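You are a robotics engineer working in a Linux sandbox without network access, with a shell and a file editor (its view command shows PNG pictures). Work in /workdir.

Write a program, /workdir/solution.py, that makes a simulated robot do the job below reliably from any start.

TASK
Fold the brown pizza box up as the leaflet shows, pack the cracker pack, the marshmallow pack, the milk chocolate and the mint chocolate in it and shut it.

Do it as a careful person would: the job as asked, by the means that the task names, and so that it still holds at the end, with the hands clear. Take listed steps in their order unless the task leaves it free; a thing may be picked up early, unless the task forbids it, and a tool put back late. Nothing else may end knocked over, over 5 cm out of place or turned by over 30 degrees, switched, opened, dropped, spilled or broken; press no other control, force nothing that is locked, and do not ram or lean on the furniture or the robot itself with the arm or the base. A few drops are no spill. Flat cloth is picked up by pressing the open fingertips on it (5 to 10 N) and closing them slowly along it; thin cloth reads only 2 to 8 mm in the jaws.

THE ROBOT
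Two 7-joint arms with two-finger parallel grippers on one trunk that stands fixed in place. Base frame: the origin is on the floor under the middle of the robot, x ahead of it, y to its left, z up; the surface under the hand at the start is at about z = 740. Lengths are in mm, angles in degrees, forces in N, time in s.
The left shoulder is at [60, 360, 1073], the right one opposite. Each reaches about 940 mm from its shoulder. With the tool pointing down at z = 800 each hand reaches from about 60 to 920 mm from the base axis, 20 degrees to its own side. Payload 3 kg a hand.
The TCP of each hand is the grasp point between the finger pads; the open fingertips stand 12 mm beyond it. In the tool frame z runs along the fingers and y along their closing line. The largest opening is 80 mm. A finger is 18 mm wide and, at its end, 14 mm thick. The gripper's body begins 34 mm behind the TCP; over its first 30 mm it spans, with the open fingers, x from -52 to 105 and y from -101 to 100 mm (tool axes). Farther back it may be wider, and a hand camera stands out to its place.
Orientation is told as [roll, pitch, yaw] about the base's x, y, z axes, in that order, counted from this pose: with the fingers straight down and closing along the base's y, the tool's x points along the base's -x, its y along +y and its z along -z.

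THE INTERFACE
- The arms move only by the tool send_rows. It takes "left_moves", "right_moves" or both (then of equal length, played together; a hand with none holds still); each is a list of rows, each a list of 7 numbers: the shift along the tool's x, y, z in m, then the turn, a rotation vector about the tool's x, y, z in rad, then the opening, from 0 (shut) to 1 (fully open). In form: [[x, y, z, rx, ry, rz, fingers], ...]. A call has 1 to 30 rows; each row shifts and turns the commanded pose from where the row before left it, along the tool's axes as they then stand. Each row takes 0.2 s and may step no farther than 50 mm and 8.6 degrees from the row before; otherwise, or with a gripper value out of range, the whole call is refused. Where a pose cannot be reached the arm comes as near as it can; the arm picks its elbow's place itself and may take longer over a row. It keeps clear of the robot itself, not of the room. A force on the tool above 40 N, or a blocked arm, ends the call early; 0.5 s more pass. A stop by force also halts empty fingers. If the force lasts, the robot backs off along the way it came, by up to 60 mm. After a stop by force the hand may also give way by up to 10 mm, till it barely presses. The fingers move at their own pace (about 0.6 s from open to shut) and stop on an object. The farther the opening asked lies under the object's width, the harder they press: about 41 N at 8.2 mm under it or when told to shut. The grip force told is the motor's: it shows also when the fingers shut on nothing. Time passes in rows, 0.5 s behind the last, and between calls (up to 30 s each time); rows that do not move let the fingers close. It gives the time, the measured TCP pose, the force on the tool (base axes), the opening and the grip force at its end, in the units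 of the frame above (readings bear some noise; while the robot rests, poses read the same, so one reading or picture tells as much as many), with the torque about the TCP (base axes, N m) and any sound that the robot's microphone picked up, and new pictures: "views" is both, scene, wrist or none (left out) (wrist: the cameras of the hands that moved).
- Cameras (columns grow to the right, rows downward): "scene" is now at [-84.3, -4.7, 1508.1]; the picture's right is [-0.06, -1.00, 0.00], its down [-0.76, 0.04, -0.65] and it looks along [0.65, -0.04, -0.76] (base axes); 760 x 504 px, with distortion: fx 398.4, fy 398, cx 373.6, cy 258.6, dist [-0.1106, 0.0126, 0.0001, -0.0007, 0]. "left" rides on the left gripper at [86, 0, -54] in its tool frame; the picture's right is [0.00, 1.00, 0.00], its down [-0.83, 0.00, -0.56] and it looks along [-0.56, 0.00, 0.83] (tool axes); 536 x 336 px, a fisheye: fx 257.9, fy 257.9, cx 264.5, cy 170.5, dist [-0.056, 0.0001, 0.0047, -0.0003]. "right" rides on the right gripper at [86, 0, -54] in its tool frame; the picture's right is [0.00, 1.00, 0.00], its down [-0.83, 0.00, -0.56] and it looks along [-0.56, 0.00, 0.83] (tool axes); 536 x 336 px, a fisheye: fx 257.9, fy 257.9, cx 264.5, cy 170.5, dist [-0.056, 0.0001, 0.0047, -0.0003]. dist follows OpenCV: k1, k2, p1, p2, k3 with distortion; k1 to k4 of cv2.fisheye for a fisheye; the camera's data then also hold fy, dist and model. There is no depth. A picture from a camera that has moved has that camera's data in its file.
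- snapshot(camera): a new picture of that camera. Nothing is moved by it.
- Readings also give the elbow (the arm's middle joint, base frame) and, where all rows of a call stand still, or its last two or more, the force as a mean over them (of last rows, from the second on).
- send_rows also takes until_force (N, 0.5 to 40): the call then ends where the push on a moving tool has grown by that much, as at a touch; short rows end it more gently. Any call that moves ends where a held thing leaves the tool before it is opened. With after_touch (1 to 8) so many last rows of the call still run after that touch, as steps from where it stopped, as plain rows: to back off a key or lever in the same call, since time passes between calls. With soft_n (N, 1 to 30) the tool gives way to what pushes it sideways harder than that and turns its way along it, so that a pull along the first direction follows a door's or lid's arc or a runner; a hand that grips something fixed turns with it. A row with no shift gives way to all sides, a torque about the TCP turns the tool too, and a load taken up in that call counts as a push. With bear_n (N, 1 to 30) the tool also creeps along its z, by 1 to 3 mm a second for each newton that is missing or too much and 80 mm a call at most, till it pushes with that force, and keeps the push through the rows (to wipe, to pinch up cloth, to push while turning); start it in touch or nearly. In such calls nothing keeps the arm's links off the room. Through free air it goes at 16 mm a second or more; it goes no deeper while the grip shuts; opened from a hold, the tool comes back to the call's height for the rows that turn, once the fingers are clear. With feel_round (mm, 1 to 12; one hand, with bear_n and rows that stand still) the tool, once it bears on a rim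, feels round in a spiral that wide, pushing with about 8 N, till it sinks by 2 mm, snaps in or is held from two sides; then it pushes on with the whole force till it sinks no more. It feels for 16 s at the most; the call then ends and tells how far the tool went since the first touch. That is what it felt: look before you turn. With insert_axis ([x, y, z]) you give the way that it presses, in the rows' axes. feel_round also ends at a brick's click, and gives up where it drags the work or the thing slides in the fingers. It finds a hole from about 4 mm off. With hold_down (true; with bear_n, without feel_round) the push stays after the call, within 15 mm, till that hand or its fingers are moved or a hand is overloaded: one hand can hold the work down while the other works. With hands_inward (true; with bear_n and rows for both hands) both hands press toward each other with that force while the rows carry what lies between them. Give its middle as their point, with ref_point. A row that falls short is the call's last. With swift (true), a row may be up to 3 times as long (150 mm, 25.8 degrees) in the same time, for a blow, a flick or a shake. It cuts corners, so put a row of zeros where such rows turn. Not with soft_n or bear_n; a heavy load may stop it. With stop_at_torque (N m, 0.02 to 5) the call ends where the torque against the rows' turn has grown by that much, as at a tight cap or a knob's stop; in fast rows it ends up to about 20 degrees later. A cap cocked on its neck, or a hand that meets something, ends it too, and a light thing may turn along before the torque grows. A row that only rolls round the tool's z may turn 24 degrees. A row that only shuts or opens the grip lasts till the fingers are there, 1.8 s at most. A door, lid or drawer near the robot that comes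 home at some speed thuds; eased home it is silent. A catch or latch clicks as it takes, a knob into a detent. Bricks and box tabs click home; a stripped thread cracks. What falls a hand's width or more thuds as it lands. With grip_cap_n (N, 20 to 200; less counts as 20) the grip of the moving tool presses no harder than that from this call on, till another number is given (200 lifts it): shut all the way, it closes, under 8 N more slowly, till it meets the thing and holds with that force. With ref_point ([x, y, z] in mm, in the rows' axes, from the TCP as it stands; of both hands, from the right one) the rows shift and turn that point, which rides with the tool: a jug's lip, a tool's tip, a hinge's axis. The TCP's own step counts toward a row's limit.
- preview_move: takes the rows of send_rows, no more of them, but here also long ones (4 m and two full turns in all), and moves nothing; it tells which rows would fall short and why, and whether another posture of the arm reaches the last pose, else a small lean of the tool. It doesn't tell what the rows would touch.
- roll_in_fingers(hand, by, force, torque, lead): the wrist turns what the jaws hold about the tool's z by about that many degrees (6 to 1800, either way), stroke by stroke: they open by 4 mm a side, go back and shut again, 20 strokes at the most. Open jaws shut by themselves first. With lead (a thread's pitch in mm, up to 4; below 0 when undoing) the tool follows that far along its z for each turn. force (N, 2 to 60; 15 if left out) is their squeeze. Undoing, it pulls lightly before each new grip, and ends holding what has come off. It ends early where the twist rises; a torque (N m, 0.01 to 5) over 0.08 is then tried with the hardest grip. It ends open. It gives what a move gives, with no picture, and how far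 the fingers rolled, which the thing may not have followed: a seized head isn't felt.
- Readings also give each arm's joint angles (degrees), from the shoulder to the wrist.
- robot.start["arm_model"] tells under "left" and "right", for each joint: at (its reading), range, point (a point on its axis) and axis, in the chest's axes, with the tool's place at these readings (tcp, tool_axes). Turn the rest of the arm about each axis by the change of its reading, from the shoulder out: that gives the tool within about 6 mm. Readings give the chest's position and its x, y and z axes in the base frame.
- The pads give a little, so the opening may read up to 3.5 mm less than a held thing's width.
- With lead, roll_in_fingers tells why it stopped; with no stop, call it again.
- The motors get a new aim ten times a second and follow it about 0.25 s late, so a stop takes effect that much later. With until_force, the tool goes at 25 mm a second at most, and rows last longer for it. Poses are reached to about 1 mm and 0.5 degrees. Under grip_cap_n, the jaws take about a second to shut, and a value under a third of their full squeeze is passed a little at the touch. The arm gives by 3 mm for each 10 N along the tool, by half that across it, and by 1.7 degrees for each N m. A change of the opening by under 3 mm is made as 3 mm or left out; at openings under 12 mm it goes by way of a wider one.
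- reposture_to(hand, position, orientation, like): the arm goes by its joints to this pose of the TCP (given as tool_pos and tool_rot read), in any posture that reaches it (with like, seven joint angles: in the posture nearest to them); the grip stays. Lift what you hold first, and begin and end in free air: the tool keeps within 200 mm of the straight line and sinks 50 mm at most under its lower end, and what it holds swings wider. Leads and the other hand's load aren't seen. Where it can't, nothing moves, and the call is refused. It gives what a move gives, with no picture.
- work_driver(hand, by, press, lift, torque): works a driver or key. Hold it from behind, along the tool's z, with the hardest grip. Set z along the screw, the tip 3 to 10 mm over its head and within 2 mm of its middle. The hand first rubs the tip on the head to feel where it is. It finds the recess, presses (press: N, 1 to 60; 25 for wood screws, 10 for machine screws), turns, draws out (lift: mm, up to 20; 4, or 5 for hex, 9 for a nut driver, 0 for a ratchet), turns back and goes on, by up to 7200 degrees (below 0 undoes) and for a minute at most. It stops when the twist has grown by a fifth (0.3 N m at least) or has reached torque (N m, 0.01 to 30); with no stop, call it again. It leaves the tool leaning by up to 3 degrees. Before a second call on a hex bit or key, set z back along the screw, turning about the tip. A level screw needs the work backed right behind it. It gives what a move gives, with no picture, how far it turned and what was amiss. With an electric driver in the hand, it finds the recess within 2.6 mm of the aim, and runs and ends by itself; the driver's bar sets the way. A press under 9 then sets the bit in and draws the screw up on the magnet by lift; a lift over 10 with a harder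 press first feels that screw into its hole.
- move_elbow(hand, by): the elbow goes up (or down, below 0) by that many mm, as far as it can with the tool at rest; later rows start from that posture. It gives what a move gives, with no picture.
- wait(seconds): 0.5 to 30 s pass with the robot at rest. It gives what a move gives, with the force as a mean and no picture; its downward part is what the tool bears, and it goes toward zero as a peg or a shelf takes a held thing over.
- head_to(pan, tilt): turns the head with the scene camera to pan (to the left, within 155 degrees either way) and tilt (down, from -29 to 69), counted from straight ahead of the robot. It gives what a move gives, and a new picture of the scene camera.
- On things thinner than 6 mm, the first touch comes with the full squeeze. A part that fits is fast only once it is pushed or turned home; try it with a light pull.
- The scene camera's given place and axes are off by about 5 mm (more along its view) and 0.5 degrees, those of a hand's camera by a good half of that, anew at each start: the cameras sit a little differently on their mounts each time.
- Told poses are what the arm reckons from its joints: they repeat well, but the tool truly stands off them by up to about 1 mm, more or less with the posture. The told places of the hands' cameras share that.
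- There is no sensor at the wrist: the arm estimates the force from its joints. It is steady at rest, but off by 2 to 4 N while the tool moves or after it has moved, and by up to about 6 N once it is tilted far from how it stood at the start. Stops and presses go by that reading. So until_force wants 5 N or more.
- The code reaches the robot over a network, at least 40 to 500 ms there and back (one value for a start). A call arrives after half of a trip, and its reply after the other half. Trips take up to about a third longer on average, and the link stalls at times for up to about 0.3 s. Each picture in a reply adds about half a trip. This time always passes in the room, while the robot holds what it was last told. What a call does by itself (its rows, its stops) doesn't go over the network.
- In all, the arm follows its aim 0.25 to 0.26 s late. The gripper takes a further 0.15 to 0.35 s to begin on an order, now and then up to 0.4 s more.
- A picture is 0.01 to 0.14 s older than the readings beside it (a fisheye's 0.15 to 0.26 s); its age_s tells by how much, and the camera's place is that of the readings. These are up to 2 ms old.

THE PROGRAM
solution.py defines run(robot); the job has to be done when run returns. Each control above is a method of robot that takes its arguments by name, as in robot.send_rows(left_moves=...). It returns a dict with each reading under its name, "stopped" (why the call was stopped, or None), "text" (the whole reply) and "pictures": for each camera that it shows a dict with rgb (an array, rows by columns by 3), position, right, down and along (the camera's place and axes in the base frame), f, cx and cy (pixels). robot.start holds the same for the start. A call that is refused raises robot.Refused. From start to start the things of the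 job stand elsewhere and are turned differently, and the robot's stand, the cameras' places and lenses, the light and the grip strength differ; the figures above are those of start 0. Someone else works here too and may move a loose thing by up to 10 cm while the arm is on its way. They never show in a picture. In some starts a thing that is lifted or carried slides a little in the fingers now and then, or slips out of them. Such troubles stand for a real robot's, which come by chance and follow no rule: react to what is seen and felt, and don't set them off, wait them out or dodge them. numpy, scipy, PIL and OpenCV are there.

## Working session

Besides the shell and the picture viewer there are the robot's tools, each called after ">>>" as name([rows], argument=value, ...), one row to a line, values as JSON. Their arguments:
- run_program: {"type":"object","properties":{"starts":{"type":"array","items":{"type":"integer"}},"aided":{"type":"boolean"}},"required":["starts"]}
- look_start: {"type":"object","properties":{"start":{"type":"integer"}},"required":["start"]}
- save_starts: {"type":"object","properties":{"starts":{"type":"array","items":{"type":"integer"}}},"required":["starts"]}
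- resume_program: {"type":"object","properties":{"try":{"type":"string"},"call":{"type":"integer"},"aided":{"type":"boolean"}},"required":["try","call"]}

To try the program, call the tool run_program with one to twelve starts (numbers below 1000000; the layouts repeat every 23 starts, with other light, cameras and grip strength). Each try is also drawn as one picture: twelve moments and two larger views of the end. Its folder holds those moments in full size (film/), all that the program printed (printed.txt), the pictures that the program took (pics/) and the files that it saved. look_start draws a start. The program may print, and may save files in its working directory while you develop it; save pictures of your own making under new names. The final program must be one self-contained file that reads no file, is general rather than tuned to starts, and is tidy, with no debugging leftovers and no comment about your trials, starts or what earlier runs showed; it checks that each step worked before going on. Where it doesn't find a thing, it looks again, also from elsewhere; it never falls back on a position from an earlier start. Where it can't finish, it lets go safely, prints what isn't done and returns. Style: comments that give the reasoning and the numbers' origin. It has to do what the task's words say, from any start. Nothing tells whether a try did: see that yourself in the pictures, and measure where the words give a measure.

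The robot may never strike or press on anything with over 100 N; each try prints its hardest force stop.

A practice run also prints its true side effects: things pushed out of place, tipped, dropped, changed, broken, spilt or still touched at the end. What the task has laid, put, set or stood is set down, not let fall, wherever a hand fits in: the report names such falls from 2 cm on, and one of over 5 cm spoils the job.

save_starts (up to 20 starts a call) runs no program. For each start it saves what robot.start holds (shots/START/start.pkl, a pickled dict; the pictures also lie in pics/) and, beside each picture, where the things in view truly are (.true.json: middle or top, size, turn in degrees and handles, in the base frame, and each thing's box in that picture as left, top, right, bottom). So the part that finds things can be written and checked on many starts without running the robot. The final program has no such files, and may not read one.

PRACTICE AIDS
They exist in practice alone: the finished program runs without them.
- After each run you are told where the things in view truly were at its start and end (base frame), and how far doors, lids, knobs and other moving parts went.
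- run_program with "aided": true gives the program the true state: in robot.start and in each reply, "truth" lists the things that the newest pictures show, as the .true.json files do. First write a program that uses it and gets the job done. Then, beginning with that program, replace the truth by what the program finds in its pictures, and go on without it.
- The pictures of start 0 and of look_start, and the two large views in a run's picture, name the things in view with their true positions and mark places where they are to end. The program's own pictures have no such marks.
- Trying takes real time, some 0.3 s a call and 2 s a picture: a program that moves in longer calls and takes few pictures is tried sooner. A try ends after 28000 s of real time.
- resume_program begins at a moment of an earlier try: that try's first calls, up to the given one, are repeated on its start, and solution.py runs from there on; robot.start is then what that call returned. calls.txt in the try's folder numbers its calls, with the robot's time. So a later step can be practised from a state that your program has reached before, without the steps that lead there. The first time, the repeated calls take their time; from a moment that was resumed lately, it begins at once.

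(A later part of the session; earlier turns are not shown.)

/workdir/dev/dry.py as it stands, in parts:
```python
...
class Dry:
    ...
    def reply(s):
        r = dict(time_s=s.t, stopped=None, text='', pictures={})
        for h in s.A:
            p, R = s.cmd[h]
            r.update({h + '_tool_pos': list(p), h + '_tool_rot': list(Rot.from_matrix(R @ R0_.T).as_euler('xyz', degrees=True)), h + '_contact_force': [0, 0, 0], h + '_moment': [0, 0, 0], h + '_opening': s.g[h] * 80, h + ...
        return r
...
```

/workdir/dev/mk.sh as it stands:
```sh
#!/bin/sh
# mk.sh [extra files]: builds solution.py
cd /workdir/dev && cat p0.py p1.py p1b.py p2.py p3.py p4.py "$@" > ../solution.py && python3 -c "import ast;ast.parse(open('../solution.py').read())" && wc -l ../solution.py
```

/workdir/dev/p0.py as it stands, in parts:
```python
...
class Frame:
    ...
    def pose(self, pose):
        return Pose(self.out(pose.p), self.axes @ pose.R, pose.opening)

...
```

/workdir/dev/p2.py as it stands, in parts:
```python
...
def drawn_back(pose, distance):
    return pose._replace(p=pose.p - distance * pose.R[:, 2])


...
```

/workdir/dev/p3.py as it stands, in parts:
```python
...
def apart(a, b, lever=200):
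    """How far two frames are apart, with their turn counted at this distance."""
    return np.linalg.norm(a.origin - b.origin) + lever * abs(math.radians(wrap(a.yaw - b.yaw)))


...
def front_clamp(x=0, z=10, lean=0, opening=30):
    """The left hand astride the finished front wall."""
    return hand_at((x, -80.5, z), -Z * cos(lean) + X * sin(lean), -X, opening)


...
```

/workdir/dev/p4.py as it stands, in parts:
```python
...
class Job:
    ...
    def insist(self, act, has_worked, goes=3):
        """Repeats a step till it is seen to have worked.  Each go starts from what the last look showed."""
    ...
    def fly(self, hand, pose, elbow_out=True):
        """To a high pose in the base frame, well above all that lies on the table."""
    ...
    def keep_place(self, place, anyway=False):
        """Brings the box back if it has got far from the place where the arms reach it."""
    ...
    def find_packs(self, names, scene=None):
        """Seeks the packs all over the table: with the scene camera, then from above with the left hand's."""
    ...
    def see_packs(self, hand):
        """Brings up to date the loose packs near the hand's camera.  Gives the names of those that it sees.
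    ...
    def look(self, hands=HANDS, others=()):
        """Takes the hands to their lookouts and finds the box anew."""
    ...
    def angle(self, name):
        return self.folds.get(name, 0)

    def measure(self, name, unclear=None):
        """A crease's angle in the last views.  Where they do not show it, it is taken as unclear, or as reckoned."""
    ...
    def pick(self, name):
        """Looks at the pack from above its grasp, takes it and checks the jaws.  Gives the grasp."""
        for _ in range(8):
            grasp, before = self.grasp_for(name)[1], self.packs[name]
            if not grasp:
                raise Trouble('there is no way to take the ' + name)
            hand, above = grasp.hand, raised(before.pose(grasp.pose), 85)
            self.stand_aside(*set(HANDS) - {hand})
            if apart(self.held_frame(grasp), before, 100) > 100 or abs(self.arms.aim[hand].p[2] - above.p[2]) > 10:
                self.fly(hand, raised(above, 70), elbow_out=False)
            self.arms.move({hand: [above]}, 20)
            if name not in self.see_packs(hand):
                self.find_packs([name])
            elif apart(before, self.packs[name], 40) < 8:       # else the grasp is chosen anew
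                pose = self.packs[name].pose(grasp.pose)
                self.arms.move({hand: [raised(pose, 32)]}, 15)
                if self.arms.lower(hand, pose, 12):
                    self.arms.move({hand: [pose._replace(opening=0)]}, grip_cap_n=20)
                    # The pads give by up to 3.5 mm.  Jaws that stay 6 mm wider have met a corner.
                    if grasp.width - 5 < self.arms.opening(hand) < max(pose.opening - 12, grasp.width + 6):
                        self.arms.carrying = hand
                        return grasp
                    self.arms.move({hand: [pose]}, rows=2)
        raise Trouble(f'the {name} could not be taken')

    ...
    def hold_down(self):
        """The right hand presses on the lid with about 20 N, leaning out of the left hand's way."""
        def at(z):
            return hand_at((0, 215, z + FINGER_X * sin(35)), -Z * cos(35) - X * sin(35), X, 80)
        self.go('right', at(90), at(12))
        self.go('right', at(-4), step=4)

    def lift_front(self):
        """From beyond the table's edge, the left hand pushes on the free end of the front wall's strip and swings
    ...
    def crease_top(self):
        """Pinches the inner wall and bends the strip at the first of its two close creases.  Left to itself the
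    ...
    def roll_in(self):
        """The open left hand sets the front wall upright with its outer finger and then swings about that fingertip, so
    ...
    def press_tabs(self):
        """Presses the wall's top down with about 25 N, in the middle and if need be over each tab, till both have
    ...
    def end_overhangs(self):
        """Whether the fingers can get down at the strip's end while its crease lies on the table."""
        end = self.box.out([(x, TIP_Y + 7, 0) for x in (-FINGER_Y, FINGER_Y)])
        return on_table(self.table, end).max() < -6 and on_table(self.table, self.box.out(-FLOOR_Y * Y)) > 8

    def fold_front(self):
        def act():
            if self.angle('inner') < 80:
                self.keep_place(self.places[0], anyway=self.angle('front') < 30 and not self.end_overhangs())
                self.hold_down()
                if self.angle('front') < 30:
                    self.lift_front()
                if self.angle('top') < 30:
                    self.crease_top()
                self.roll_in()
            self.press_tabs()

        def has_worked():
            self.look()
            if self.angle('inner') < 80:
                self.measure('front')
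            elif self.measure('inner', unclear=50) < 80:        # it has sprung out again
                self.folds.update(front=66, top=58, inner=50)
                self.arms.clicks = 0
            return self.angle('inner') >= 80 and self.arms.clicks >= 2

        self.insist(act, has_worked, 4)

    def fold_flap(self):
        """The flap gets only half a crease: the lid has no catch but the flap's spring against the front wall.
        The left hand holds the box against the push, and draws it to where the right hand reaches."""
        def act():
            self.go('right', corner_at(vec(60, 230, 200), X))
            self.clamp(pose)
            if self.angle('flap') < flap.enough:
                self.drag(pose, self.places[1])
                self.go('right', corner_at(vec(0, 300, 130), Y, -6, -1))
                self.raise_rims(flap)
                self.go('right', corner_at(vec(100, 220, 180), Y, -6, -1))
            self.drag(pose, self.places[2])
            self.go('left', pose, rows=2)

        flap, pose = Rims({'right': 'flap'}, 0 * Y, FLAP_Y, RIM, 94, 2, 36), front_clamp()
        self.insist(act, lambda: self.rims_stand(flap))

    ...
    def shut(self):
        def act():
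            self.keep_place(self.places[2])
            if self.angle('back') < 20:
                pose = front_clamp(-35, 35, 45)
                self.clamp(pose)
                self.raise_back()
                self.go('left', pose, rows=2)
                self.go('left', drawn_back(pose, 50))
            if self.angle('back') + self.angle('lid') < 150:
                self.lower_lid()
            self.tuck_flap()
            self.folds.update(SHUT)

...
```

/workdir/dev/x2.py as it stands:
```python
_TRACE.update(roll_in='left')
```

```bash
cd /workdir && python3 - <<'E'
p4=open('dev/p4.py').read()
a=p4.index("    def fold_front(self):"); b=p4.index("    def fold_flap(self):")
p4=p4[:a]+'''    def fold_front(self):
        def act():
            self.keep_place(self.places[0], anyway=self.angle('front') < 30 and not self.end_overhangs())
            self.hold_down()
            if self.angle('front') < 30:
                self.lift_front()
            if self.angle('top') < 30:
                self.crease_top()
            self.roll_in()
            self.press_tabs()

        def has_worked():
            # The tabs' clicks tell more surely than the pictures whether the wall is locked or has sprung out again.
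            if self.angle('inner') > 80 and not self.arms.clicks:
                self.folds.update(front=55, top=52, inner=62)
            self.look()
            if not self.arms.clicks:
                self.measure('front')
            return self.arms.clicks >= 2

        self.insist(act, has_worked, 4)

'''+p4[b:]
old=p4[p4.index("            if name not in self.see_packs(hand):\n                self.find_packs([name])\n            elif apart"):p4.index("                pose = self.packs[name].pose(grasp.pose)\n")]
new='''            if name not in self.see_packs(hand) and not sought:
                self.find_packs([name])             # glare may hide it from here; then this place is good enough
                sought = True
            elif apart(before, self.packs[name], 40) < 8:       # else the grasp is chosen anew
                sought = False
'''
p4=p4.replace(old,new)
p4=p4.replace('''Gives the grasp."""
        for _ in range(8):''','''Gives the grasp."""
        sought = False
        for _ in range(8):''')
p4=p4.replace('''                        self.arms.carrying = hand
                        return grasp
''','''                        self.arms.carrying = hand
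                        return grasp._replace(twist=self.arms.reply[hand + '_joint angles'][6])
''')
open('dev/p4.py','w').write(p4)
E
sed -n '/def pick/,/could not be taken/p' dev/p4.py; cat dev/dryjob.py | head -80
```

```text
    def pick(self, name):
        """Looks at the pack from above its grasp, takes it and checks the jaws.  Gives the grasp."""
        sought = False
        for _ in range(8):
            grasp, before = self.grasp_for(name)[1], self.packs[name]
            if not grasp:
                raise Trouble('there is no way to take the ' + name)
            hand, above = grasp.hand, raised(before.pose(grasp.pose), 85)
            self.stand_aside(*set(HANDS) - {hand})
            if apart(self.held_frame(grasp), before, 100) > 100 or abs(self.arms.aim[hand].p[2] - above.p[2]) > 10:
                self.fly(hand, raised(above, 70), elbow_out=False)
            self.arms.move({hand: [above]}, 20)
            if name not in self.see_packs(hand) and not sought:
                self.find_packs([name])             # glare may hide it from here; then this place is good enough
                sought = True
            elif apart(before, self.packs[name], 40) < 8:       # else the grasp is chosen anew
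                sought = False
                pose = self.packs[name].pose(grasp.pose)
                self.arms.move({hand: [raised(pose, 32)]}, 15)
                if self.arms.lower(hand, pose, 12):
                    self.arms.move({hand: [pose._replace(opening=0)]}, grip_cap_n=20)
                    # The pads give by up to 3.5 mm.  Jaws that stay 6 mm wider have met a corner.
                    if grasp.width - 5 < self.arms.opening(hand) < max(pose.opening - 12, grasp.width + 6):
                        self.arms.carrying = hand
                        return grasp._replace(twist=self.arms.reply[hand + '_joint angles'][6])
                    self.arms.move({hand: [pose]}, rows=2)
        raise Trouble(f'the {name} could not be taken')
"""dry run of the real program's motions, perception replaced by truth"""
import sys; sys.path.insert(0,'/workdir/dev')
import dry
exec(open('/workdir/dev/vt.py').read())
for f in ('p2','p3','p4'): exec(open(f'/workdir/dev/{f}.py').read())
import pickle; T=pickle.load(open('/workdir/dev/tables.pkl','rb'))
VERB='-v' in sys.argv; NOMOVE='-n' in sys.argv
def sim(n):
    R=dry.Dry(n); R.head_to=lambda **k: None; out=[]
    class J(Job):
        def view(s,c): return None
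        def locate(s,o): pass
        def measure(s,n,unclear=None): return s.angle(n)
        def see_packs(s,h):
            for k,f in s.packs.items():
                if k not in s.packed: s.packs[k]=Frame(*f.origin[:2],top_at(f.origin,s.supports()),f.yaw)
            return list(s.packs)
        def press_tabs(s): s.arms.clicks=0; Job.press_tabs(s); s.arms.clicks=2
        def find_packs(s,*a): pass
        def check_pinch(s,*a): pass
        def feel_table(s,p): return dict.fromkeys(p,0.3)
        def survey(s):
            s.stand_aside(*HANDS); s.box=tframe(n); s.table=Frame(*T[n]); s.places=plan_places(s.table); t=truth(n)
            s.packs={k:Frame(*t[k]['centre'][:2],740,t[k]['yaw']) for k in PACKS}
        def pick(s,name):
            g=s.grasp_for(name)[1]
            if g: s.arms.opening=lambda h: g.width+0.5
            g=Job.pick(s,name); s.g=g; return g
        def move_pack(s,name,k,into=False):
            a=s.packs[name]; c=s.grasp_for(name)[0]; Job.move_pack(s,name,k,into); b=s.packs[name]
            if b.origin[2]<741: out.append(f"{name[:3]}/{s.g.hand[0]}{c:.0f}>({b.origin[0]:.0f},{b.origin[1]:.0f})")
    j=J(R)
    def force(h):
        p=j.box.into(j.arms.aim[h].p+12*j.arms.aim[h].R[:,2]); 
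        if p[1]>290: return j.box.axes@Y*1.8*max(0,341-p[1])
        return j.box.axes@X*SIDE[h]*3*max(0,(135.5 if p[1]<100 else 123.5)-abs(p[0]))
    j.arms.force=force
    def wrapm(name):
        f=getattr(j,name)
        def w(*a,**k):
            rep('>'+name); r=f(*a,**k); rep(name); return r
        setattr(j,name,w)
    def rep(tag):
        if VERB and R.gap[0]<999: R.report(tag); return
        if R.gap[0]<22 or R.err>1.5 or R.marg[0]<3: out.append(f"[{tag} g{R.gap[0]:.0f} e{R.err:.0f} {R.marg[0]:.0f}{R.marg[1]}]")
        R.reset()
    for m in 'look move_pack carry raise_rims turn_ears hold_down lift_front crease_top roll_in press_tabs clamp drag raise_back lower_lid tuck_flap'.split(): wrapm(m)
    if NOMOVE: R.A['left'].ik=R.A['right'].ik=lambda p,R_,q,*a,**k:(q,0); R.check=lambda:None; R.reset(); R.marg=(999,'')
    try:
        for st in (j.survey,j.set_out)+(() if NOMOVE else (j.fold_sides,j.fold_ears,j.fold_front,j.fold_wings,j.fold_flap,j.pack,j.shut)): st()
    except Trouble as e: out.append('TROUBLE '+str(e))
    print(n,f't{R.t:.0f}',*out,flush=True); return j
if __name__=='__main__':
    for n in [int(a) for a in sys.argv[1:] if a[0]!='-'] or range(23): sim(n)
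```

```bash
cd /workdir && time python3 dev/dryjob.py 21 11 2>&1 | cut -c1-600; dev/mk.sh hook.py x2.py
```

```text
21 t771 mar/l1>(780,102) cra/r8>(756,198) mil/r1>(724,-10) mil/l0>(820,286) [turn_ears g15 e0 39l4] [turn_ears g15 e0 18r4] [lower_lid g73 e0 1l6] [tuck_flap g82 e257 0l6] [look g150 e348 0l6]
11 t770 mar/l0>(716,126) min/r1>(644,70) mil/r3>(772,54) cra/l9>(804,182) [look g-17 e0 24r4] [turn_ears g15 e0 38l4] [turn_ears g15 e0 18r4] [lower_lid g73 e2 0l6] [tuck_flap g29 e210 0l6] [look g150 e314 0l6]
1784 ../solution.py
real	0m34.321s
user	0m33.622s
sys	0m0.815s
```

```bash
cd /workdir && cp dev/p4.py /tmp/p4_a.py && python3 - <<'E'
p4=open('dev/p4.py').read()
p4=p4.replace("""                pose = front_clamp(-35, 35, 45)
""","""                pose = front_clamp(-35, 35, 45)
                self.fly('left', self.box.pose(drawn_back(pose, 190)), elbow_out=False)
""")
open('dev/p4.py','w').write(p4)
E
(python3 dev/dryjob.py -v 21 2>&1 | tail -12 | cut -c1-300) & (python3 dev/dryjob.py 0 6 17 2>&1 | cut -c1-600); wait
```

```text
look           t 660 gap  141 (15, 8, [[554, -119, 888], [470, -400, 1040]]) err 0 lim 28r4 [-24, 44, 73, 107, -46, 66, -24] [-6, -21, 0, 146, 0, 55, -6]
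move_pack      t 682 gap  100 (15, 8, [[484, -145, 869], [470, -400, 1040]]) err 0 lim 28r4 [46, 33, 4, 102, -3, 45, 52] [-6, -21, 0, 146, 0, 55, -6]
look           t 687 gap  126 (1, 8, [[497, -119, 890], [470, -400, 1040]]) err 0 lim 28r4 [-24, 44, 73, 107, -46, 66, -24] [-6, -21, 0, 146, 0, 55, -6]
look           t 695 gap   99 (10, 8, [[550, -15, 972], [550, -275, 972]]) err 0 lim 29r4 [-24, 44, 73, 107, -46, 66, -24] [-79, 34, 92, 133, -42, 57, -50]
>clamp         t 698 gap  146 (14, 10, [[429, 33, 918], [550, -275, 972]]) err 0 lim 30l4 [38, 3, -2, 144, 87, 35, -131] [-79, 34, 92, 133, -42, 57, -50]
clamp          t 703 gap  173 (22, 8, [[430, -102, 783], [550, -275, 972]]) err 0 lim 33l4 [45, 34, 4, 120, 110, 28, -146] [-79, 34, 92, 133, -42, 57, -50]
raise_back     t 723 gap   34 (23, 14, [[430, -102, 783], [564, -145, 969]]) err 0 lim 19r2 [45, 34, 4, 120, 110, 28, -146] [-14, 63, 50, 69, -45, 71, -54]
>lower_lid     t 726 gap  150 (23, 24, [[430, -102, 783], [767, -145, 865]]) err 0 lim 36r2 [43, 26, 3, 128, 106, 29, -143] [-14, 63, 50, 69, -45, 71, -54]
lower_lid      t 741 gap   73 (10, 10, [[423, -68, 815], [444, -145, 903]]) err 0 lim 25r4 [38, 21, 2, 136, 109, 39, -152] [-59, 21, 84, 149, -39, 35, -33]
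tuck_flap      t 765 gap   13 (24, 15, [[617, -111, 777], [474, -145, 865]]) err 0 lim 25r4 [31, 53, -9, 72, 40, 77, -133] [-58, 22, 84, 139, -33, 43, -40]
look           t 774 gap  113 (24, 15, [[650, -16, 860], [489, -145, 924]]) err 0 lim 35r4 [-24, 44, 73, 107, -46, 66, -24] [-79, 34, 92, 133, -42, 57, -50]
21 t774 mar/l1>(780,102) cra/r8>(756,198) mil/r1>(724,-10) mil/l0>(820,286)
0 t737 mar/l0>(604,174) min/l0>(692,238) cra/l1>(812,222) [turn_ears g15 e0 23l4] [turn_ears g15 e0 17r4] [tuck_flap g38 e31 0l1]
6 t739 mil/l0>(532,174) min/l0>(764,118) mar/l0>(588,278) [turn_ears g15 e0 24l4] [turn_ears g15 e0 17r4] [>clamp g148 e0 1l4] [tuck_flap g38 e20 0l1]
17 t732 mil/l0>(604,94) cra/l0>(756,126) min/l0>(580,190) [turn_ears g15 e0 38l4] [turn_ears g15 e0 18r4] [clamp g211 e31 0l1] [raise_back g77 e0 0l1] [>lower_lid g167 e24 0l1] [tuck_flap g50 e60 0l1]
```

>>> run_program(starts=[21,11,4,17], aided=true)

```text
start 21: the program ran to its end; ended at 659 s after 434 calls; force stops 3, the hardest at 47 N; side effects: none; picture: runs/051_start21/film.png
truly, at the start (base frame, mm): brown pizza box middle [571.0, -134.0, 741.0], turned -151.0 degrees; cracker pack middle [923.0, -175.0, 751.0], turned 149.0 degrees; brown pizza box inside top [572.0, -135.0, 743.0], turned -151.0 degrees; marshmallow pack middle [798.0, 60.0, 752.0], turned 1.0 degrees; milk chocolate middle [748.0, -65.0, 748.0], turned -34.0 degrees; mint chocolate middle [663.0, 90.0, 748.0], turned -174.0 degrees; brown pizza box right lid wing middle [593.0, -367.0, 741.0], turned to 0.0 degrees (shut 90.0, open 0.0); brown pizza box right back ear middle [533.0, -278.0, 741.0], turned to 0.0 degrees (shut 90.0, open 0.0); brown pizza box inner wall middle [492.0, 9.0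, 741.0], turned to -0.0 degrees (shut 90.0, open 0.0); brown pizza box left front ear middle [608.0, 12.0, 741.0], turned to -0.0 degrees (shut 90.0, open 0.0); brown pizza box wall top middle [505.0, -15.0, 741.0], turned to -0.0 degrees (shut 90.0, open 0.0); brown pizza box lid middle [673.0, -319.0, 741.0], turned to 0.0 degrees (shut 90.0, open 0.0); brown pizza box back wall middle [623.0, -229.0, 741.0], turned to -0.0 degrees (shut 90.0, open 0.0); brown pizza box front wall middle [519.0, -39.0, 741.0], turned to -0.0 degrees (shut 90.0, open 0.0); brown pizza box right side middle [480.0, -184.0, 741.0], turned to -0.0 degrees (shut 90.0, open 0.0); brown pizza box lid flap middle [720.0, -405.0, 741.0], turned to 0.0 degrees (shut 90.0, open 0.0)
truly, at the end (base frame, mm): brown pizza box middle [598.0, -101.0, 742.0], turned -90.0 degrees; cracker pack middle [758.0, 207.0, 751.0], turned -151.0 degrees; brown pizza box inside top [600.0, -101.0, 743.0], turned -90.0 degrees; marshmallow pack middle [779.0, 103.0, 752.0], turned 0.0 degrees; milk chocolate middle [827.0, 303.0, 748.0], turned 58.0 degrees; mint chocolate middle [663.0, 90.0, 748.0], turned -174.0 degrees; brown pizza box right front ear middle [514.0, -154.0, 769.0], turned to 83.3 degrees (shut 90.0, open 0.0); brown pizza box right side middle [598.0, -183.0, 766.0], turned to 83.5 degrees (shut 90.0, open 0.0); brown pizza box inner wall middle [452.0, -101.0, 780.0], turned to -2.2 degrees (shut 90.0, open 0.0); brown pizza box wall top middle [466.0, -101.0, 756.0], turned to 47.9 degrees (shut 90.0, open 0.0); brown pizza box front wall middle [490.0, -101.0, 747.0], turned to 14.2 degrees (shut 90.0, open 0.0); brown pizza box right back ear middle [682.0, -156.0, 768.0], turned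 to 82.8 degrees (shut 90.0, open 0.0); brown pizza box left front ear middle [515.0, -48.0, 769.0], turned to 85.9 degrees (shut 90.0, open 0.0)
truly, parts that move: brown pizza box right lid wing turns from 90 (shut) to 0 (open) degrees: 0 at the start, 0 to 0.4 on the way, 0.3 at the end; brown pizza box right back ear turns from 90 (shut) to 0 (open) degrees: 0 at the start, -8.9 to 148.1 on the way, 82.8 at the end; brown pizza box inner wall turns from 90 (shut) to 0 (open) degrees: -0 at the start, -13.9 to 16.2 on the way, -2.2 at the end; brown pizza box left front ear turns from 90 (shut) to 0 (open) degrees: -0 at the start, -6.9 to 148.1 on the way, 85.9 at the end; brown pizza box wall top turns from 90 (shut) to 0 (open) degrees: -0 at the start, -0.6 to 109.7 on the way, 47.9 at the end; brown pizza box lid turns from 90 (shut) to 0 (open) degrees: 0 at the start, 0 to 2.2 on the way, 0.1 at the end; brown pizza box back wall turns from 90 (shut) to 0 (open) degrees: -0 at the start, -1.2 to 4.1 on the way, -0.2 at the end; brown pizza box front wall turns from 90 (shut) to 0 (open) degrees: -0 at the start, -0 to 90.9 on the way, 14.2 at the end
survey 13 t18; set_out 96 t159; fold_sides 128 t235; fold_ears 162 t300; 199 ['roll_in'] stopped in row 3 (left hand): the force on the tool passed i
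201 ['roll_in'] stopped in row 5 (left hand): the force on the tool passed i
203 ['roll_in'] stopped in row 5 (left hand): the force on the tool passed i
Letting go, since stopped in row 5 (left hand): the force on the tool passed its limit at 44 N (the readings are from after the stop); the commanded pose is now the measured one.
fold_front 430 t649; Stopped at folding the front wall: it did not work in 4 goes.  Not done: folding the front wall, folding the wings, folding the flap, packing, shutting the lid.
let_go 432 t653;

start 11: the program ran to its end; ended at 510 s after 315 calls; force stops 15, the hardest at 47 N; side effects: none; picture: runs/051_start11/film.png
truly, at the start (base frame, mm): brown pizza box middle [598.0, -233.0, 741.0], turned -173.0 degrees; cracker pack middle [876.0, -17.0, 751.0], turned -52.0 degrees; brown pizza box inside top [598.0, -234.0, 743.0], turned -173.0 degrees; marshmallow pack middle [692.0, 80.0, 752.0], turned 121.0 degrees; milk chocolate middle [865.0, -150.0, 748.0], turned -175.0 degrees; mint chocolate middle [776.0, -96.0, 748.0], turned 95.0 degrees; brown pizza box right back ear middle [510.0, -353.0, 741.0], turned to 0.0 degrees (shut 90.0, open 0.0); brown pizza box back wall middle [612.0, -340.0, 741.0], turned to -0.0 degrees (shut 90.0, open 0.0); brown pizza box inner wall middle [577.0, -71.0, 741.0], turned to -0.0 degrees (shut 90.0, open 0.0); brown pizza box right side middle [496.0, -246.0, 741.0], turned to 0.0 degrees (shut 90.0, open 0.0); brown pizza box right lid wing middle [534.0, -457.0, 741.0], turned to 0.0 degrees (shut 90.0, open 0.0); brown pizza box left front ear middle [686.0, -110.0, 741.0], turned to -0.0 degrees (shut 90.0, open 0.0); brown pizza box lid middle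 [625.0, -442.0, 741.0], turned to -0.0 degrees (shut 90.0, open 0.0); brown pizza box wall top middle [580.0, -98.0, 741.0], turned to -0.0 degrees (shut 90.0, open 0.0); brown pizza box front wall middle [584.0, -125.0, 741.0], turned to -0.0 degrees (shut 90.0, open 0.0); brown pizza box left back ear middle [714.0, -326.0, 741.0], turned to 0.0 degrees (shut 90.0, open 0.0)
truly, at the end (base frame, mm): brown pizza box middle [578.0, -107.0, 742.0], turned -89.0 degrees; cracker pack middle [804.0, 192.0, 751.0], turned -21.0 degrees; brown pizza box inside top [580.0, -107.0, 743.0], turned -89.0 degrees; marshmallow pack middle [693.0, 125.0, 752.0], turned 121.0 degrees; milk chocolate middle [772.0, 94.0, 748.0], turned -145.0 degrees; mint chocolate middle [602.0, 76.0, 748.0], turned 36.0 degrees; brown pizza box right front ear middle [495.0, -160.0, 768.0], turned to 84.7 degrees (shut 90.0, open 0.0); brown pizza box right side middle [579.0, -188.0, 766.0], turned to 84.0 degrees (shut 90.0, open 0.0); brown pizza box inner wall middle [461.0, -108.0, 799.0], turned to 15.7 degrees (shut 90.0, open 0.0); brown pizza box wall top middle [455.0, -108.0, 773.0], turned to 55.5 degrees (shut 90.0, open 0.0); brown pizza box front wall middle [474.0, -108.0, 755.0], turned to 35.1 degrees (shut 90.0, open 0.0); brown pizza box right back ear middle [662.0, -160.0, 768.0], turned to 83.8 degrees (shut 90.0, open 0.0); brown pizza box left front ear middle [495.0, -55.0, 769.0], turned to 86.7 degrees (shut 90.0, open 0.0)
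truly, parts that move: brown pizza box right back ear turns from 90 (shut) to 0 (open) degrees: 0 at the start, -9.9 to 148.2 on the way, 83.8 at the end; brown pizza box back wall turns from 90 (shut) to 0 (open) degrees: -0 at the start, -1.2 to 2.6 on the way, -0 at the end; brown pizza box inner wall turns from 90 (shut) to 0 (open) degrees: -0 at the start, -0 to 34 on the way, 15.7 at the end; brown pizza box right side turns from 90 (shut) to 0 (open) degrees: 0 at the start, 0 to 140.8 on the way, 84 at the end; brown pizza box right lid wing turns from 90 (shut) to 0 (open) degrees: 0 at the start, 0 to 0.7 on the way, 0.1 at the end; brown pizza box left front ear turns from 90 (shut) to 0 (open) degrees: -0 at the start, -8.3 to 148.7 on the way, 86.7 at the end; brown pizza box lid turns from 90 (shut) to 0 (open) degrees: -0 at the start, -0.1 to 1.1 on the way, 0 at the end; brown pizza box wall top turns from 90 (shut) to 0 (open) degrees: -0 at the start, -0 to 96.1 on the way, 55.5 at the end
survey 13 t19; 87 ['feel_table'] stopped in row 7 (right hand): the force on the tool passed 
set_out 100 t173; fold_sides 132 t249; fold_ears 166 t315; 199 ['roll_in'] stopped in row 4 (left hand): the force on the tool passed i
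201 ['roll_in'] stopped in row 5 (left hand): the force on the tool passed i
203 ['roll_in'] stopped in row 5 (left hand): the force on the tool passed i
Letting go, since stopped in row 5 (left hand): the force on the tool passed its limit at 42 N (the readings are from after the stop); the commanded pose is now the measured one.
229 ['roll_in'] stopped in row 4 (left hand): the force on the tool passed i
231 ['roll_in'] stopped in row 5 (left hand): the force on the tool passed i
233 ['roll_in'] stopped in row 5 (left hand): the force on the tool passed i
Letting go, since stopped in row 5 (left hand): the force on the tool passed its limit at 40 N (the readings are from after the stop); the commanded pose is now the measured one.
259 ['roll_in'] stopped in row 4 (left hand): the force on the tool passed i
261 ['roll_in'] stopped in row 5 (left hand): the force on the tool passed i
265 ['roll_in'] stopped in row 2 (left hand): the force on the tool passed i
267 ['roll_in'] stopped in row 5 (left hand): the force on the tool passed i
269 ['roll_in'] stopped in row 5 (left hand): the force on the tool passed i
Letting go, since stopped in row 5 (left hand): the force on the tool passed its limit at 45 N (the readings are from after the stop); the commanded pose is now the measured one.
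299 ['roll_in'] stopped in row 2 (left hand): the force on the tool passed i
301 ['roll_in'] stopped in row 5 (left hand): the force on the tool passed i
303 ['roll_in'] stopped in row 7 (left hand): the force on the tool passed i
Letting go, since stopped in row 7 (left hand): the force on the tool passed its limit at 47 N (the readings are from after the stop); the commanded pose is now the measured one.
fold_front 311 t500; Stopped at folding the front wall: it did not work in 4 goes.  Not done: folding the front wall, folding the wings, folding the flap, packing, shutting the lid.
let_go 313 t504;

start 4: the program ran to its end; ended at 780 s after 406 calls; force stops 3, the hardest at 43 N; side effects: none; picture: runs/051_start4/film.png
truly, at the start (base frame, mm): brown pizza box middle [614.0, -22.0, 741.0], turned -149.0 degrees; cracker pack middle [879.0, 95.0, 751.0], turned 36.0 degrees; brown pizza box inside top [615.0, -23.0, 743.0], turned -149.0 degrees; marshmallow pack middle [831.0, 203.0, 752.0], turned -106.0 degrees; milk chocolate middle [864.0, -88.0, 748.0], turned 52.0 degrees; mint chocolate middle [667.0, 194.0, 748.0], turned -8.0 degrees; brown pizza box right back ear middle [580.0, -167.0, 741.0], turned to 0.0 degrees (shut 90.0, open 0.0); brown pizza box back wall middle [669.0, -115.0, 741.0], turned to -0.0 degrees (shut 90.0, open 0.0); brown pizza box right lid wing middle [643.0, -254.0, 741.0], turned to 0.0 degrees (shut 90.0, open 0.0); brown pizza box lid middle [721.0, -204.0, 741.0], turned to -0.0 degrees (shut 90.0, open 0.0); brown pizza box right side middle [525.0, -74.0, 741.0], turned to 0.0 degrees (shut 90.0, open 0.0); brown pizza box left front ear middle [646.0, 125.0, 741.0], turned to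 -0.0 degrees (shut 90.0, open 0.0); brown pizza box inner wall middle [531.0, 118.0, 741.0], turned to 0.0 degrees (shut 90.0, open 0.0); brown pizza box left back ear middle [757.0, -62.0, 741.0], turned to 0.0 degrees (shut 90.0, open 0.0); brown pizza box wall top middle [545.0, 95.0, 741.0], turned to -0.0 degrees (shut 90.0, open 0.0); brown pizza box left lid wing middle [803.0, -159.0, 741.0], turned to 0.0 degrees (shut 90.0, open 0.0)
truly, at the end (base frame, mm): brown pizza box inside top [504.0, -5.0, 743.0], turned -109.0 degrees; brown pizza box right lid wing middle [482.0, -77.0, 769.0], turned to 88.6 degrees (shut 90.0, open 0.0); brown pizza box right side middle [477.0, -79.0, 766.0], turned to 89.4 degrees (shut 90.0, open 0.0); brown pizza box left side middle [529.0, 71.0, 766.0], turned to 89.4 degrees (shut 90.0, open 0.0); brown pizza box left lid wing middle [531.0, 65.0, 769.0], turned to 87.8 degrees (shut 90.0, open 0.0)
truly, parts that move: brown pizza box right back ear turns from 90 (shut) to 0 (open) degrees: 0 at the start, -7.8 to 147.6 on the way, 89.6 at the end; brown pizza box back wall turns from 90 (shut) to 0 (open) degrees: -0 at the start, -1.2 to 90.5 on the way, 87.4 at the end; brown pizza box right lid wing turns from 90 (shut) to 0 (open) degrees: 0 at the start, 0 to 154.6 on the way, 88.6 at the end; brown pizza box lid turns from 90 (shut) to 0 (open) degrees: -0 at the start, -0.9 to 93.7 on the way, 93.7 at the end; brown pizza box right side turns from 90 (shut) to 0 (open) degrees: 0 at the start, 0 to 139.8 on the way, 89.4 at the end; brown pizza box left front ear turns from 90 (shut) to 0 (open) degrees: -0 at the start, -5.3 to 147.7 on the way, 89.6 at the end; brown pizza box inner wall turns from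 90 (shut) to 0 (open) degrees: 0 at the start, -0.1 to 106.3 on the way, 95.1 at the end; brown pizza box left back ear turns from 90 (shut) to 0 (open) degrees: 0 at the start, -5.5 to 147.7 on the way, 89.6 at the end
survey 13 t20; set_out 80 t149; 83 ['feel_table'] stopped in row 8 (right hand): the force on the tool passed 
fold_sides 113 t232; fold_ears 147 t302; 182 ['roll_in'] stopped in row 2 (left hand): the force on the tool passed i
184 ['roll_in'] stopped in row 4 (left hand): the force on the tool passed i
196 ['roll_in'] stopped in row 4 (left hand): the held thing left the tool; 
202 ['roll_in'] stopped in row 3 (left hand): the held thing left the tool; 
204 ['roll_in'] stopped in row 2 (left hand): the held thing left the tool; 
fold_front 224 t414; fold_wings 260 t490; fold_flap 296 t563; pack 363 t688; shut 402 t768; The box is folded, packed and shut.
let_go 404 t773;

start 17: the program ran to its end; ended at 790 s after 480 calls; force stops 2, the hardest at 43 N; side effects: none; picture: runs/051_start17/film.png
truly, at the start (base frame, mm): brown pizza box middle [447.0, -141.0, 741.0], turned -92.0 degrees; cracker pack middle [753.0, 64.0, 751.0], turned 23.0 degrees; brown pizza box inside top [449.0, -141.0, 743.0], turned -92.0 degrees; marshmallow pack middle [484.0, 157.0, 752.0], turned -56.0 degrees; milk chocolate middle [607.0, 43.0, 748.0], turned -151.0 degrees; mint chocolate middle [442.0, 52.0, 748.0], turned -12.0 degrees; brown pizza box right side middle [443.0, -244.0, 741.0], turned to 0.0 degrees (shut 90.0, open 0.0); brown pizza box right back ear middle [550.0, -248.0, 741.0], turned to 0.0 degrees (shut 90.0, open 0.0); brown pizza box back wall middle [555.0, -145.0, 741.0], turned to -0.0 degrees (shut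 90.0, open 0.0); brown pizza box right front ear middle [333.0, -239.0, 741.0], turned to -0.0 degrees (shut 90.0, open 0.0); brown pizza box front wall middle [339.0, -136.0, 741.0], turned to -0.0 degrees (shut 90.0, open 0.0); brown pizza box right lid wing middle [657.0, -243.0, 741.0], turned to 0.0 degrees (shut 90.0, open 0.0); brown pizza box wall top middle [311.0, -135.0, 741.0], turned to -0.0 degrees (shut 90.0, open 0.0); brown pizza box left side middle [451.0, -38.0, 741.0], turned to 0.0 degrees (shut 90.0, open 0.0); brown pizza box lid middle [658.0, -150.0, 741.0], turned to 0.0 degrees (shut 90.0, open 0.0); brown pizza box inner wall middle [285.0, -134.0, 741.0], turned to -0.0 degrees (shut 90.0, open 0.0)
truly, at the end (base frame, mm): brown pizza box inside top [452.0, -120.0, 743.0], turned -90.0 degrees; brown pizza box right lid wing middle [455.0, -195.0, 769.0], turned to 88.3 degrees (shut 90.0, open 0.0); brown pizza box right side middle [451.0, -200.0, 766.0], turned to 89.4 degrees (shut 90.0, open 0.0); brown pizza box lid middle [457.0, -120.0, 788.0], turned to 93.9 degrees (shut 90.0, open 0.0); brown pizza box wall top middle [369.0, -121.0, 790.0], turned to 86.1 degrees (shut 90.0, open 0.0); brown pizza box back wall middle [536.0, -120.0, 766.0], turned to 87.4 degrees (shut 90.0, open 0.0); brown pizza box lid flap middle [378.0, -121.0, 766.0], turned to 85.8 degrees (shut 90.0, open 0.0); brown pizza box inner wall middle [373.0, -121.0, 766.0], turned to 93.0 degrees (shut 90.0, open 0.0); brown pizza box front wall middle [366.0, -121.0, 766.0], turned to 89.4 degrees (shut 90.0, open 0.0); brown pizza box left lid wing middle [454.0, -45.0, 769.0], turned to 88.2 degrees (shut 90.0, open 0.0)
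truly, parts that move: brown pizza box right side turns from 90 (shut) to 0 (open) degrees: 0 at the start, 0 to 138.4 on the way, 89.4 at the end; brown pizza box right back ear turns from 90 (shut) to 0 (open) degrees: 0 at the start, -5.7 to 148 on the way, 89.5 at the end; brown pizza box back wall turns from 90 (shut) to 0 (open) degrees: -0 at the start, -1.1 to 90.5 on the way, 87.4 at the end; brown pizza box right front ear turns from 90 (shut) to 0 (open) degrees: -0 at the start, -5.5 to 148.1 on the way, 89.6 at the end; brown pizza box front wall turns from 90 (shut) to 0 (open) degrees: -0 at the start, -0 to 91.5 on the way, 89.4 at the end; brown pizza box right lid wing turns from 90 (shut) to 0 (open) degrees: 0 at the start, 0 to 154.7 on the way, 88.3 at the end; brown pizza box wall top turns from 90 (shut) to 0 (open) degrees: -0 at the start, -0 to 97.3 on the way, 86.1 at the end; brown pizza box left side turns from 90 (shut) to 0 (open) degrees: 0 at the start, 0 to 140 on the way, 89.4 at the end
survey 13 t19; set_out 79 t122; fold_sides 112 t198; fold_ears 146 t264; 183 ['roll_in'] stopped in row 3 (left hand): the force on the tool passed i
214 ['press_tabs'] stopped in row 7 (left hand): the force on the tool passed i
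259 ['roll_in'] stopped in row 4 (left hand): the held thing left the tool; 
fold_front 282 t429; fold_wings 318 t501; fold_flap 355 t566; 414 ['lay_in'] stopped in row 7 (left hand): the held thing left the tool; 
The mint chocolate slipped out.
pack 437 t702; shut 476 t779; The box is folded, packed and shut.
let_go 478 t783;
```

```bash
cd /workdir && for s in 21 11 4 17; do echo == $s; awk '/>> roll_in/{f=1} f{print} />> look/{if(f)exit}' runs/051_start$s/log.txt | sed -e 's/| \[[-0-9]*, 21[0-9], [0-9]*\].* o[0-9.]* //' -e "s/'//g" | cut -c1-150 | paste - - | head -18| cut -c1-260; done
```

```text
== 21
    >> roll_in	180 t349 L7 | [1, -142, 51] F[-1, -1, 4] o41.9 
        true {rfe: 84, iw: 8, wt: 90, fw: 9, lfe: 88} ([0, 5, 2], 0)	182 t353 L16 | [2, -102, 62] F[-3, -12, 14] o41.9 
        true {rfe: 84, iw: 2, wt: 93, fw: 46, lfe: 88} ([0, 5, 1], 0)	184 t355 L6 | [2, -83, 72] F[-5, -9, 25] o39.7 
        true {rfe: 86, wt: 73, fw: 73, lfe: 87} ([0, 5, 1], 0)	186 t357 L4 | [2, -78, 71] F[-5, -8, 25] o41.5 
        true {rfe: 88, wt: 78, fw: 74, lfe: 87} ([0, 5, 2], 0)	188 t358 L4 | [2, -73, 69] F[-3, -6, 22] o44.3 
        true {rfe: 92, iw: 3, wt: 84, fw: 74, lfe: 91} ([0, 5, 2], 0)	190 t360 L4 | [2, -69, 65] F[-1, -4, 19] o44.3 
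        true {rfe: 95, iw: 6, wt: 92, fw: 74, lfe: 94} ([0, 5, 2], 0)	192 t361 L4 | [2, -67, 62] F[0, -4, 17] o45.0 
        true {rfe: 94, iw: 14, wt: 93, fw: 74, lfe: 94} ([0, 5, 1], 0)	194 t362 L4 | [2, -66, 61] F[-7, -7, 38] o45.0 
        true {rfe: 94, iw: 14, wt: 94, fw: 74, lfe: 94} ([1, 5, 1], 0)	196 t365 R3 | [2, -66, 62] F[-6, -6, 38] o45.0 
        true {rs: 90, rfe: 94, ls: 90, iw: 14, wt: 94, fw: 74, lfe: 94} ([1, 5, 1], 0)	198 t366 L4 | [3, -65, 63] F[2, -1, 4] o54.9 stopped in row 3 (left hand): the force on the tool passed its limit at 47 
        true {rs: 90, rfe: 91, ls: 90, iw: 13, wt: 94, fw: 73, lfe: 91} ([1, 12, 1], 0)	200 t367 L7R7 | [4, -65, 63] F[1, 0, 5] o49.0 stopped in row 5 (left hand): the force on the tool passed its limit at 44 
        true {rs: 90, rfe: 89, ls: 90, iw: 15, wt: 93, fw: 71, lfe: 89} ([2, 9, 1], 0)	202 t369 L7R7 | [4, -64, 63] F[1, -1, 6] o49.6 stopped in row 5 (left hand): the force on the tool passed its limit at 44 
        true {rs: 90, rfe: 89, ls: 90, iw: 16, wt: 92, fw: 71, lfe: 89} ([3, 14, 1], 0)	   !! roll_in Trouble(stopped in row 5 (left hand): the force on the tool passed its limit at 44 N (the readings are from after the stop); the command
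    >> let_go	      MOVED brown pizza box [513, -100, 741] [523, -100, 741] since 203 tilt 0
204 t372 L3R3 | [4, -63, 63] F[0, -1, 3] o79.7 	205 t373 L5R5 | [3, -64, 111] F[1, 0, 1] o80.0 
    >> look	
== 11
    >> roll_in	184 t364 L7 | [0, -142, 52] F[2, 0, 2] o41.6 
        true {rfe: 85, fw: 9, wt: 91, iw: 9, lfe: 88} ([1, 4, 2], 0)	186 t368 L16 | [1, -102, 63] F[-4, -13, 13] o41.6 
        true {rfe: 85, fw: 46, wt: 94, lfe: 88} ([2, 5, 1], 0)	188 t370 L6 | [1, -85, 72] F[-6, -10, 24] o40.2 
        true {rfe: 86, fw: 70, wt: 76, lfe: 88} ([2, 5, 1], 0)	190 t371 L4 | [1, -79, 71] F[-2, -8, 24] o42.3 
        true {rfe: 87, fw: 72, wt: 80, lfe: 88} ([2, 5, 2], 0)	192 t373 L4 | [1, -73, 69] F[-1, -6, 20] o43.0 
        true {rfe: 92, fw: 74, wt: 86, iw: 2, lfe: 91} ([2, 5, 2], 0)	194 t374 L4 | [1, -70, 65] F[0, -6, 19] o46.2 
        true {rfe: 94, fw: 72, wt: 96, iw: 4, lfe: 94} ([2, 5, 2], 0)	196 t376 L4 | [1, -67, 62] F[-1, -3, 18] o46.2 
        true {rfe: 95, fw: 72, wt: 92, iw: 17, lfe: 95} ([2, 5, 1], 0)	198 t377 L4 | [1, -66, 63] F[1, 1, 4] o46.2 stopped in row 4 (left hand): the force on the tool passed its limit at 44 
        true {rfe: 93, fw: 72, wt: 93, iw: 14, lfe: 94} ([3, 6, 1], 0)	200 t379 L5R5 | [2, -64, 63] F[1, 0, 4] o45.8 stopped in row 5 (left hand): the force on the tool passed its limit at 43 
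        true {rfe: 92, fw: 72, wt: 93, iw: 14, lfe: 93} ([3, 7, 1], 0)	202 t381 L5R5 | [2, -64, 63] F[1, 0, 4] o46.2 stopped in row 5 (left hand): the force on the tool passed its limit at 42 
        true {rfe: 91, fw: 72, wt: 93, iw: 14, lfe: 92} ([3, 8, 1], 0)	   !! roll_in Trouble(stopped in row 5 (left hand): the force on the tool passed its limit at 42 N (the readings are from after the stop); the command
    >> let_go	204 t383 L3R3 | [2, -64, 63] F[1, -1, 0] o80.1 
205 t384 L5R5 | [1, -65, 112] F[1, 0, 0] o80.1 	    >> look
== 4
    >> roll_in	165 t356 L7 | [2, -142, 52] F[0, -1, 4] o41.9 
        true {rfe: 84, iw: 10, wt: 89, lfe: 87, fw: 13} ([0, 1, 2], 0)	167 t360 L16 | [2, -102, 64] F[-4, -13, 17] o41.7 
        true {rfe: 84, iw: 5, wt: 84, lfe: 87, fw: 53} ([0, 1, 1], 0)	169 t362 L6 | [2, -83, 72] F[-4, -7, 25] o39.8 
        true {rfe: 88, iw: 3, wt: 66, lfe: 88, fw: 79} ([0, 1, 1], 0)	171 t364 L4 | [2, -77, 72] F[-2, -5, 24] o41.5 
        true {rfe: 90, iw: 4, wt: 67, lfe: 89, fw: 80} ([0, 1, 2], 0)	173 t366 L4 | [2, -72, 67] F[0, -3, 17] o44.0 
        true {rfe: 94, iw: 9, wt: 74, lfe: 93, fw: 81} ([0, 1, 2], 0)	175 t368 L4 | [2, -69, 64] F[-1, -3, 16] o44.1 
        true {rfe: 95, iw: 10, wt: 83, lfe: 94, fw: 81} ([0, 1, 2], 0)	177 t370 L4 | [2, -67, 60] F[-3, -2, 15] o47.1 
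        true {rfe: 91, iw: 12, wt: 93, lfe: 92, fw: 79} ([0, 1, 1], 0)	179 t372 L4 | [2, -67, 60] F[-7, -8, 37] o46.0 
        true {rfe: 92, iw: 15, wt: 92, lfe: 92, fw: 79} ([0, 1, 1], 0)	181 t373 R3 | [2, -67, 62] F[0, -1, 8] o44.2 stopped in row 2 (left hand): the force on the tool passed its limit at 40 
        true {rfe: 90, iw: 11, wt: 94, lfe: 90, fw: 78} ([0, 2, 1], 0)	183 t375 L6R6 | [2, -66, 62] F[-1, -2, 10] o43.8 stopped in row 4 (left hand): the force on the tool passed its limit at 43 
        true {rfe: 90, iw: 11, wt: 93, lfe: 91, fw: 79} ([0, 4, 1], 0)	185 t377 L6R6 | [1, -67, 44] F[4, 0, 5] o43.9 
        true {rs: 90, ls: 91, rfe: 89, iw: 51, wt: 77, lfe: 89, fw: 84} ([-1, 3, 1], 0)	187 t379 L4 | [0, -68, 37] F[2, 1, 3] o40.1 
        true {rs: 90, ls: 90, rfe: 89, iw: 48, wt: 86, lfe: 89, fw: 87} ([-2, 0, 2], 0)	189 t381 L4 | [0, -73, 28] F[1, 1, 4] o32.2 
        true {rs: 90, ls: 90, rfe: 90, iw: 53, wt: 97, lfe: 90, fw: 88} ([-1, -1, 1], 0)	191 t383 L4 | [0, -73, 27] F[1, 0, 1] o32.6 
        true {rs: 90, ls: 90, rfe: 90, iw: 55, wt: 97, lfe: 90, fw: 88} ([-1, -3, 1], 0)	193 t384 L4 | [1, -73, 20] F[2, -2, 5] o32.9 
        true {rs: 90, ls: 90, rfe: 90, iw: 57, wt: 97, lfe: 90, fw: 89} ([-1, -3, 1], 0)	195 t387 L4 | [0, -77, 19] F[1, 0, 1] o16.8 stopped in row 4 (left hand): the held thing left the tool; the commanded p
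        true {rs: 88, ls: 88, rfe: 90, iw: 92, wt: 73, lfe: 90, fw: 89} ([-1, -2, 2], 0)	197 t389 L4R4 | [0, -76, 22] F[1, 1, 0] o23.3 
        true {rs: 88, ls: 88, rfe: 90, iw: 91, wt: 74, lfe: 90, fw: 89} ([-1, -2, 3], 1)	199 t391 L4 | [0, -79, 22] F[0, 0, 0] o18.5 
== 17
    >> roll_in	164 t313 L7 | [0, -143, 52] F[1, -2, 5] o42.0 
        true {rfe: 84, fw: 13, wt: 89, iw: 9, lfe: 87} ([-1, 0, 2], 0)	166 t317 L16 | [1, -102, 63] F[-6, -10, 15] o41.8 
        true {rfe: 84, fw: 55, wt: 83, iw: 6, lfe: 87} ([0, 1, 1], 0)	168 t319 L6 | [1, -83, 71] F[-4, -6, 20] o40.0 
        true {rfe: 88, fw: 80, wt: 61, iw: 3, lfe: 88} ([0, 1, 1], 0)	170 t320 L4 | [1, -78, 70] F[-5, -5, 21] o41.8 
        true {rfe: 92, fw: 81, wt: 68, iw: 5, lfe: 89} ([0, 1, 1], 0)	172 t322 L4 | [2, -74, 67] F[-5, -2, 18] o44.0 
        true {rfe: 94, fw: 81, wt: 75, iw: 7, lfe: 92} ([0, 1, 1], 0)	174 t323 L4 | [2, -70, 64] F[-4, -3, 18] o44.4 
        true {rfe: 96, fw: 81, wt: 84, iw: 9, lfe: 93} ([0, 1, 1], 0)	176 t325 L4 | [2, -68, 60] F[-3, -1, 15] o44.9 
        true {rfe: 93, fw: 81, wt: 94, iw: 10, lfe: 92} ([0, 1, 1], 0)	178 t326 L4 | [2, -68, 60] F[-7, -4, 35] o45.3 
        true {rfe: 93, fw: 81, wt: 94, iw: 11, lfe: 91} ([0, 1, 1], 0)	180 t328 R3 | [2, -68, 60] F[-7, -4, 34] o45.3 
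        true {rs: 90, rfe: 91, fw: 81, wt: 94, ls: 90, iw: 11, lfe: 90} ([0, 1, 2], 0)	182 t330 L4 | [2, -68, 62] F[-2, 0, 9] o40.7 stopped in row 3 (left hand): the force on the tool passed its limit at 43 
        true {rs: 90, rfe: 90, fw: 81, wt: 94, ls: 90, iw: 8, lfe: 90} ([0, 2, 1], 0)	184 t332 L7R7 | [1, -68, 38] F[-1, -1, 4] o40.7 
        true {rs: 90, rfe: 90, fw: 88, wt: 96, ls: 90, iw: 35, lfe: 90} ([0, 0, 1], 0)	186 t334 L4 | [1, -72, 29] F[-2, 2, 4] o32.1 
        true {rs: 90, rfe: 90, fw: 88, wt: 97, ls: 90, iw: 49, lfe: 90} ([-1, -2, 1], 0)	188 t335 L4 | [1, -72, 28] F[-2, -1, 2] o32.8 
        true {rs: 90, rfe: 90, fw: 88, wt: 97, ls: 90, iw: 54, lfe: 90} ([-1, -2, 1], 0)	190 t337 L4 | [1, -72, 20] F[-2, -2, 3] o32.8 
        true {rs: 90, rfe: 90, fw: 89, wt: 97, ls: 90, iw: 56, lfe: 90} ([-1, -2, 1], 0)	192 t338 L4 | [0, -75, 20] F[-2, 1, 2] o27.5 
        true {rs: 90, rfe: 90, fw: 89, wt: 95, ls: 90, iw: 64, lfe: 90} ([-2, -2, 2], 0)	194 t341 L4 | [0, -79, 20] F[-1, 0, 1] o20.0 
        true {rs: 88, rfe: 90, fw: 89, wt: 76, ls: 88, iw: 93, lfe: 90} ([-2, -2, 2], 0)	196 t342 L4 | [1, -81, 20] F[-1, 0, 3] o13.0 
        true {rs: 88, rfe: 90, fw: 90, wt: 70, ls: 88, iw: 108, lfe: 90} ([-1, -2, 2], 0)	198 t344 L4 | [0, -81, 20] F[-3, -1, 4] o10.6 
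```

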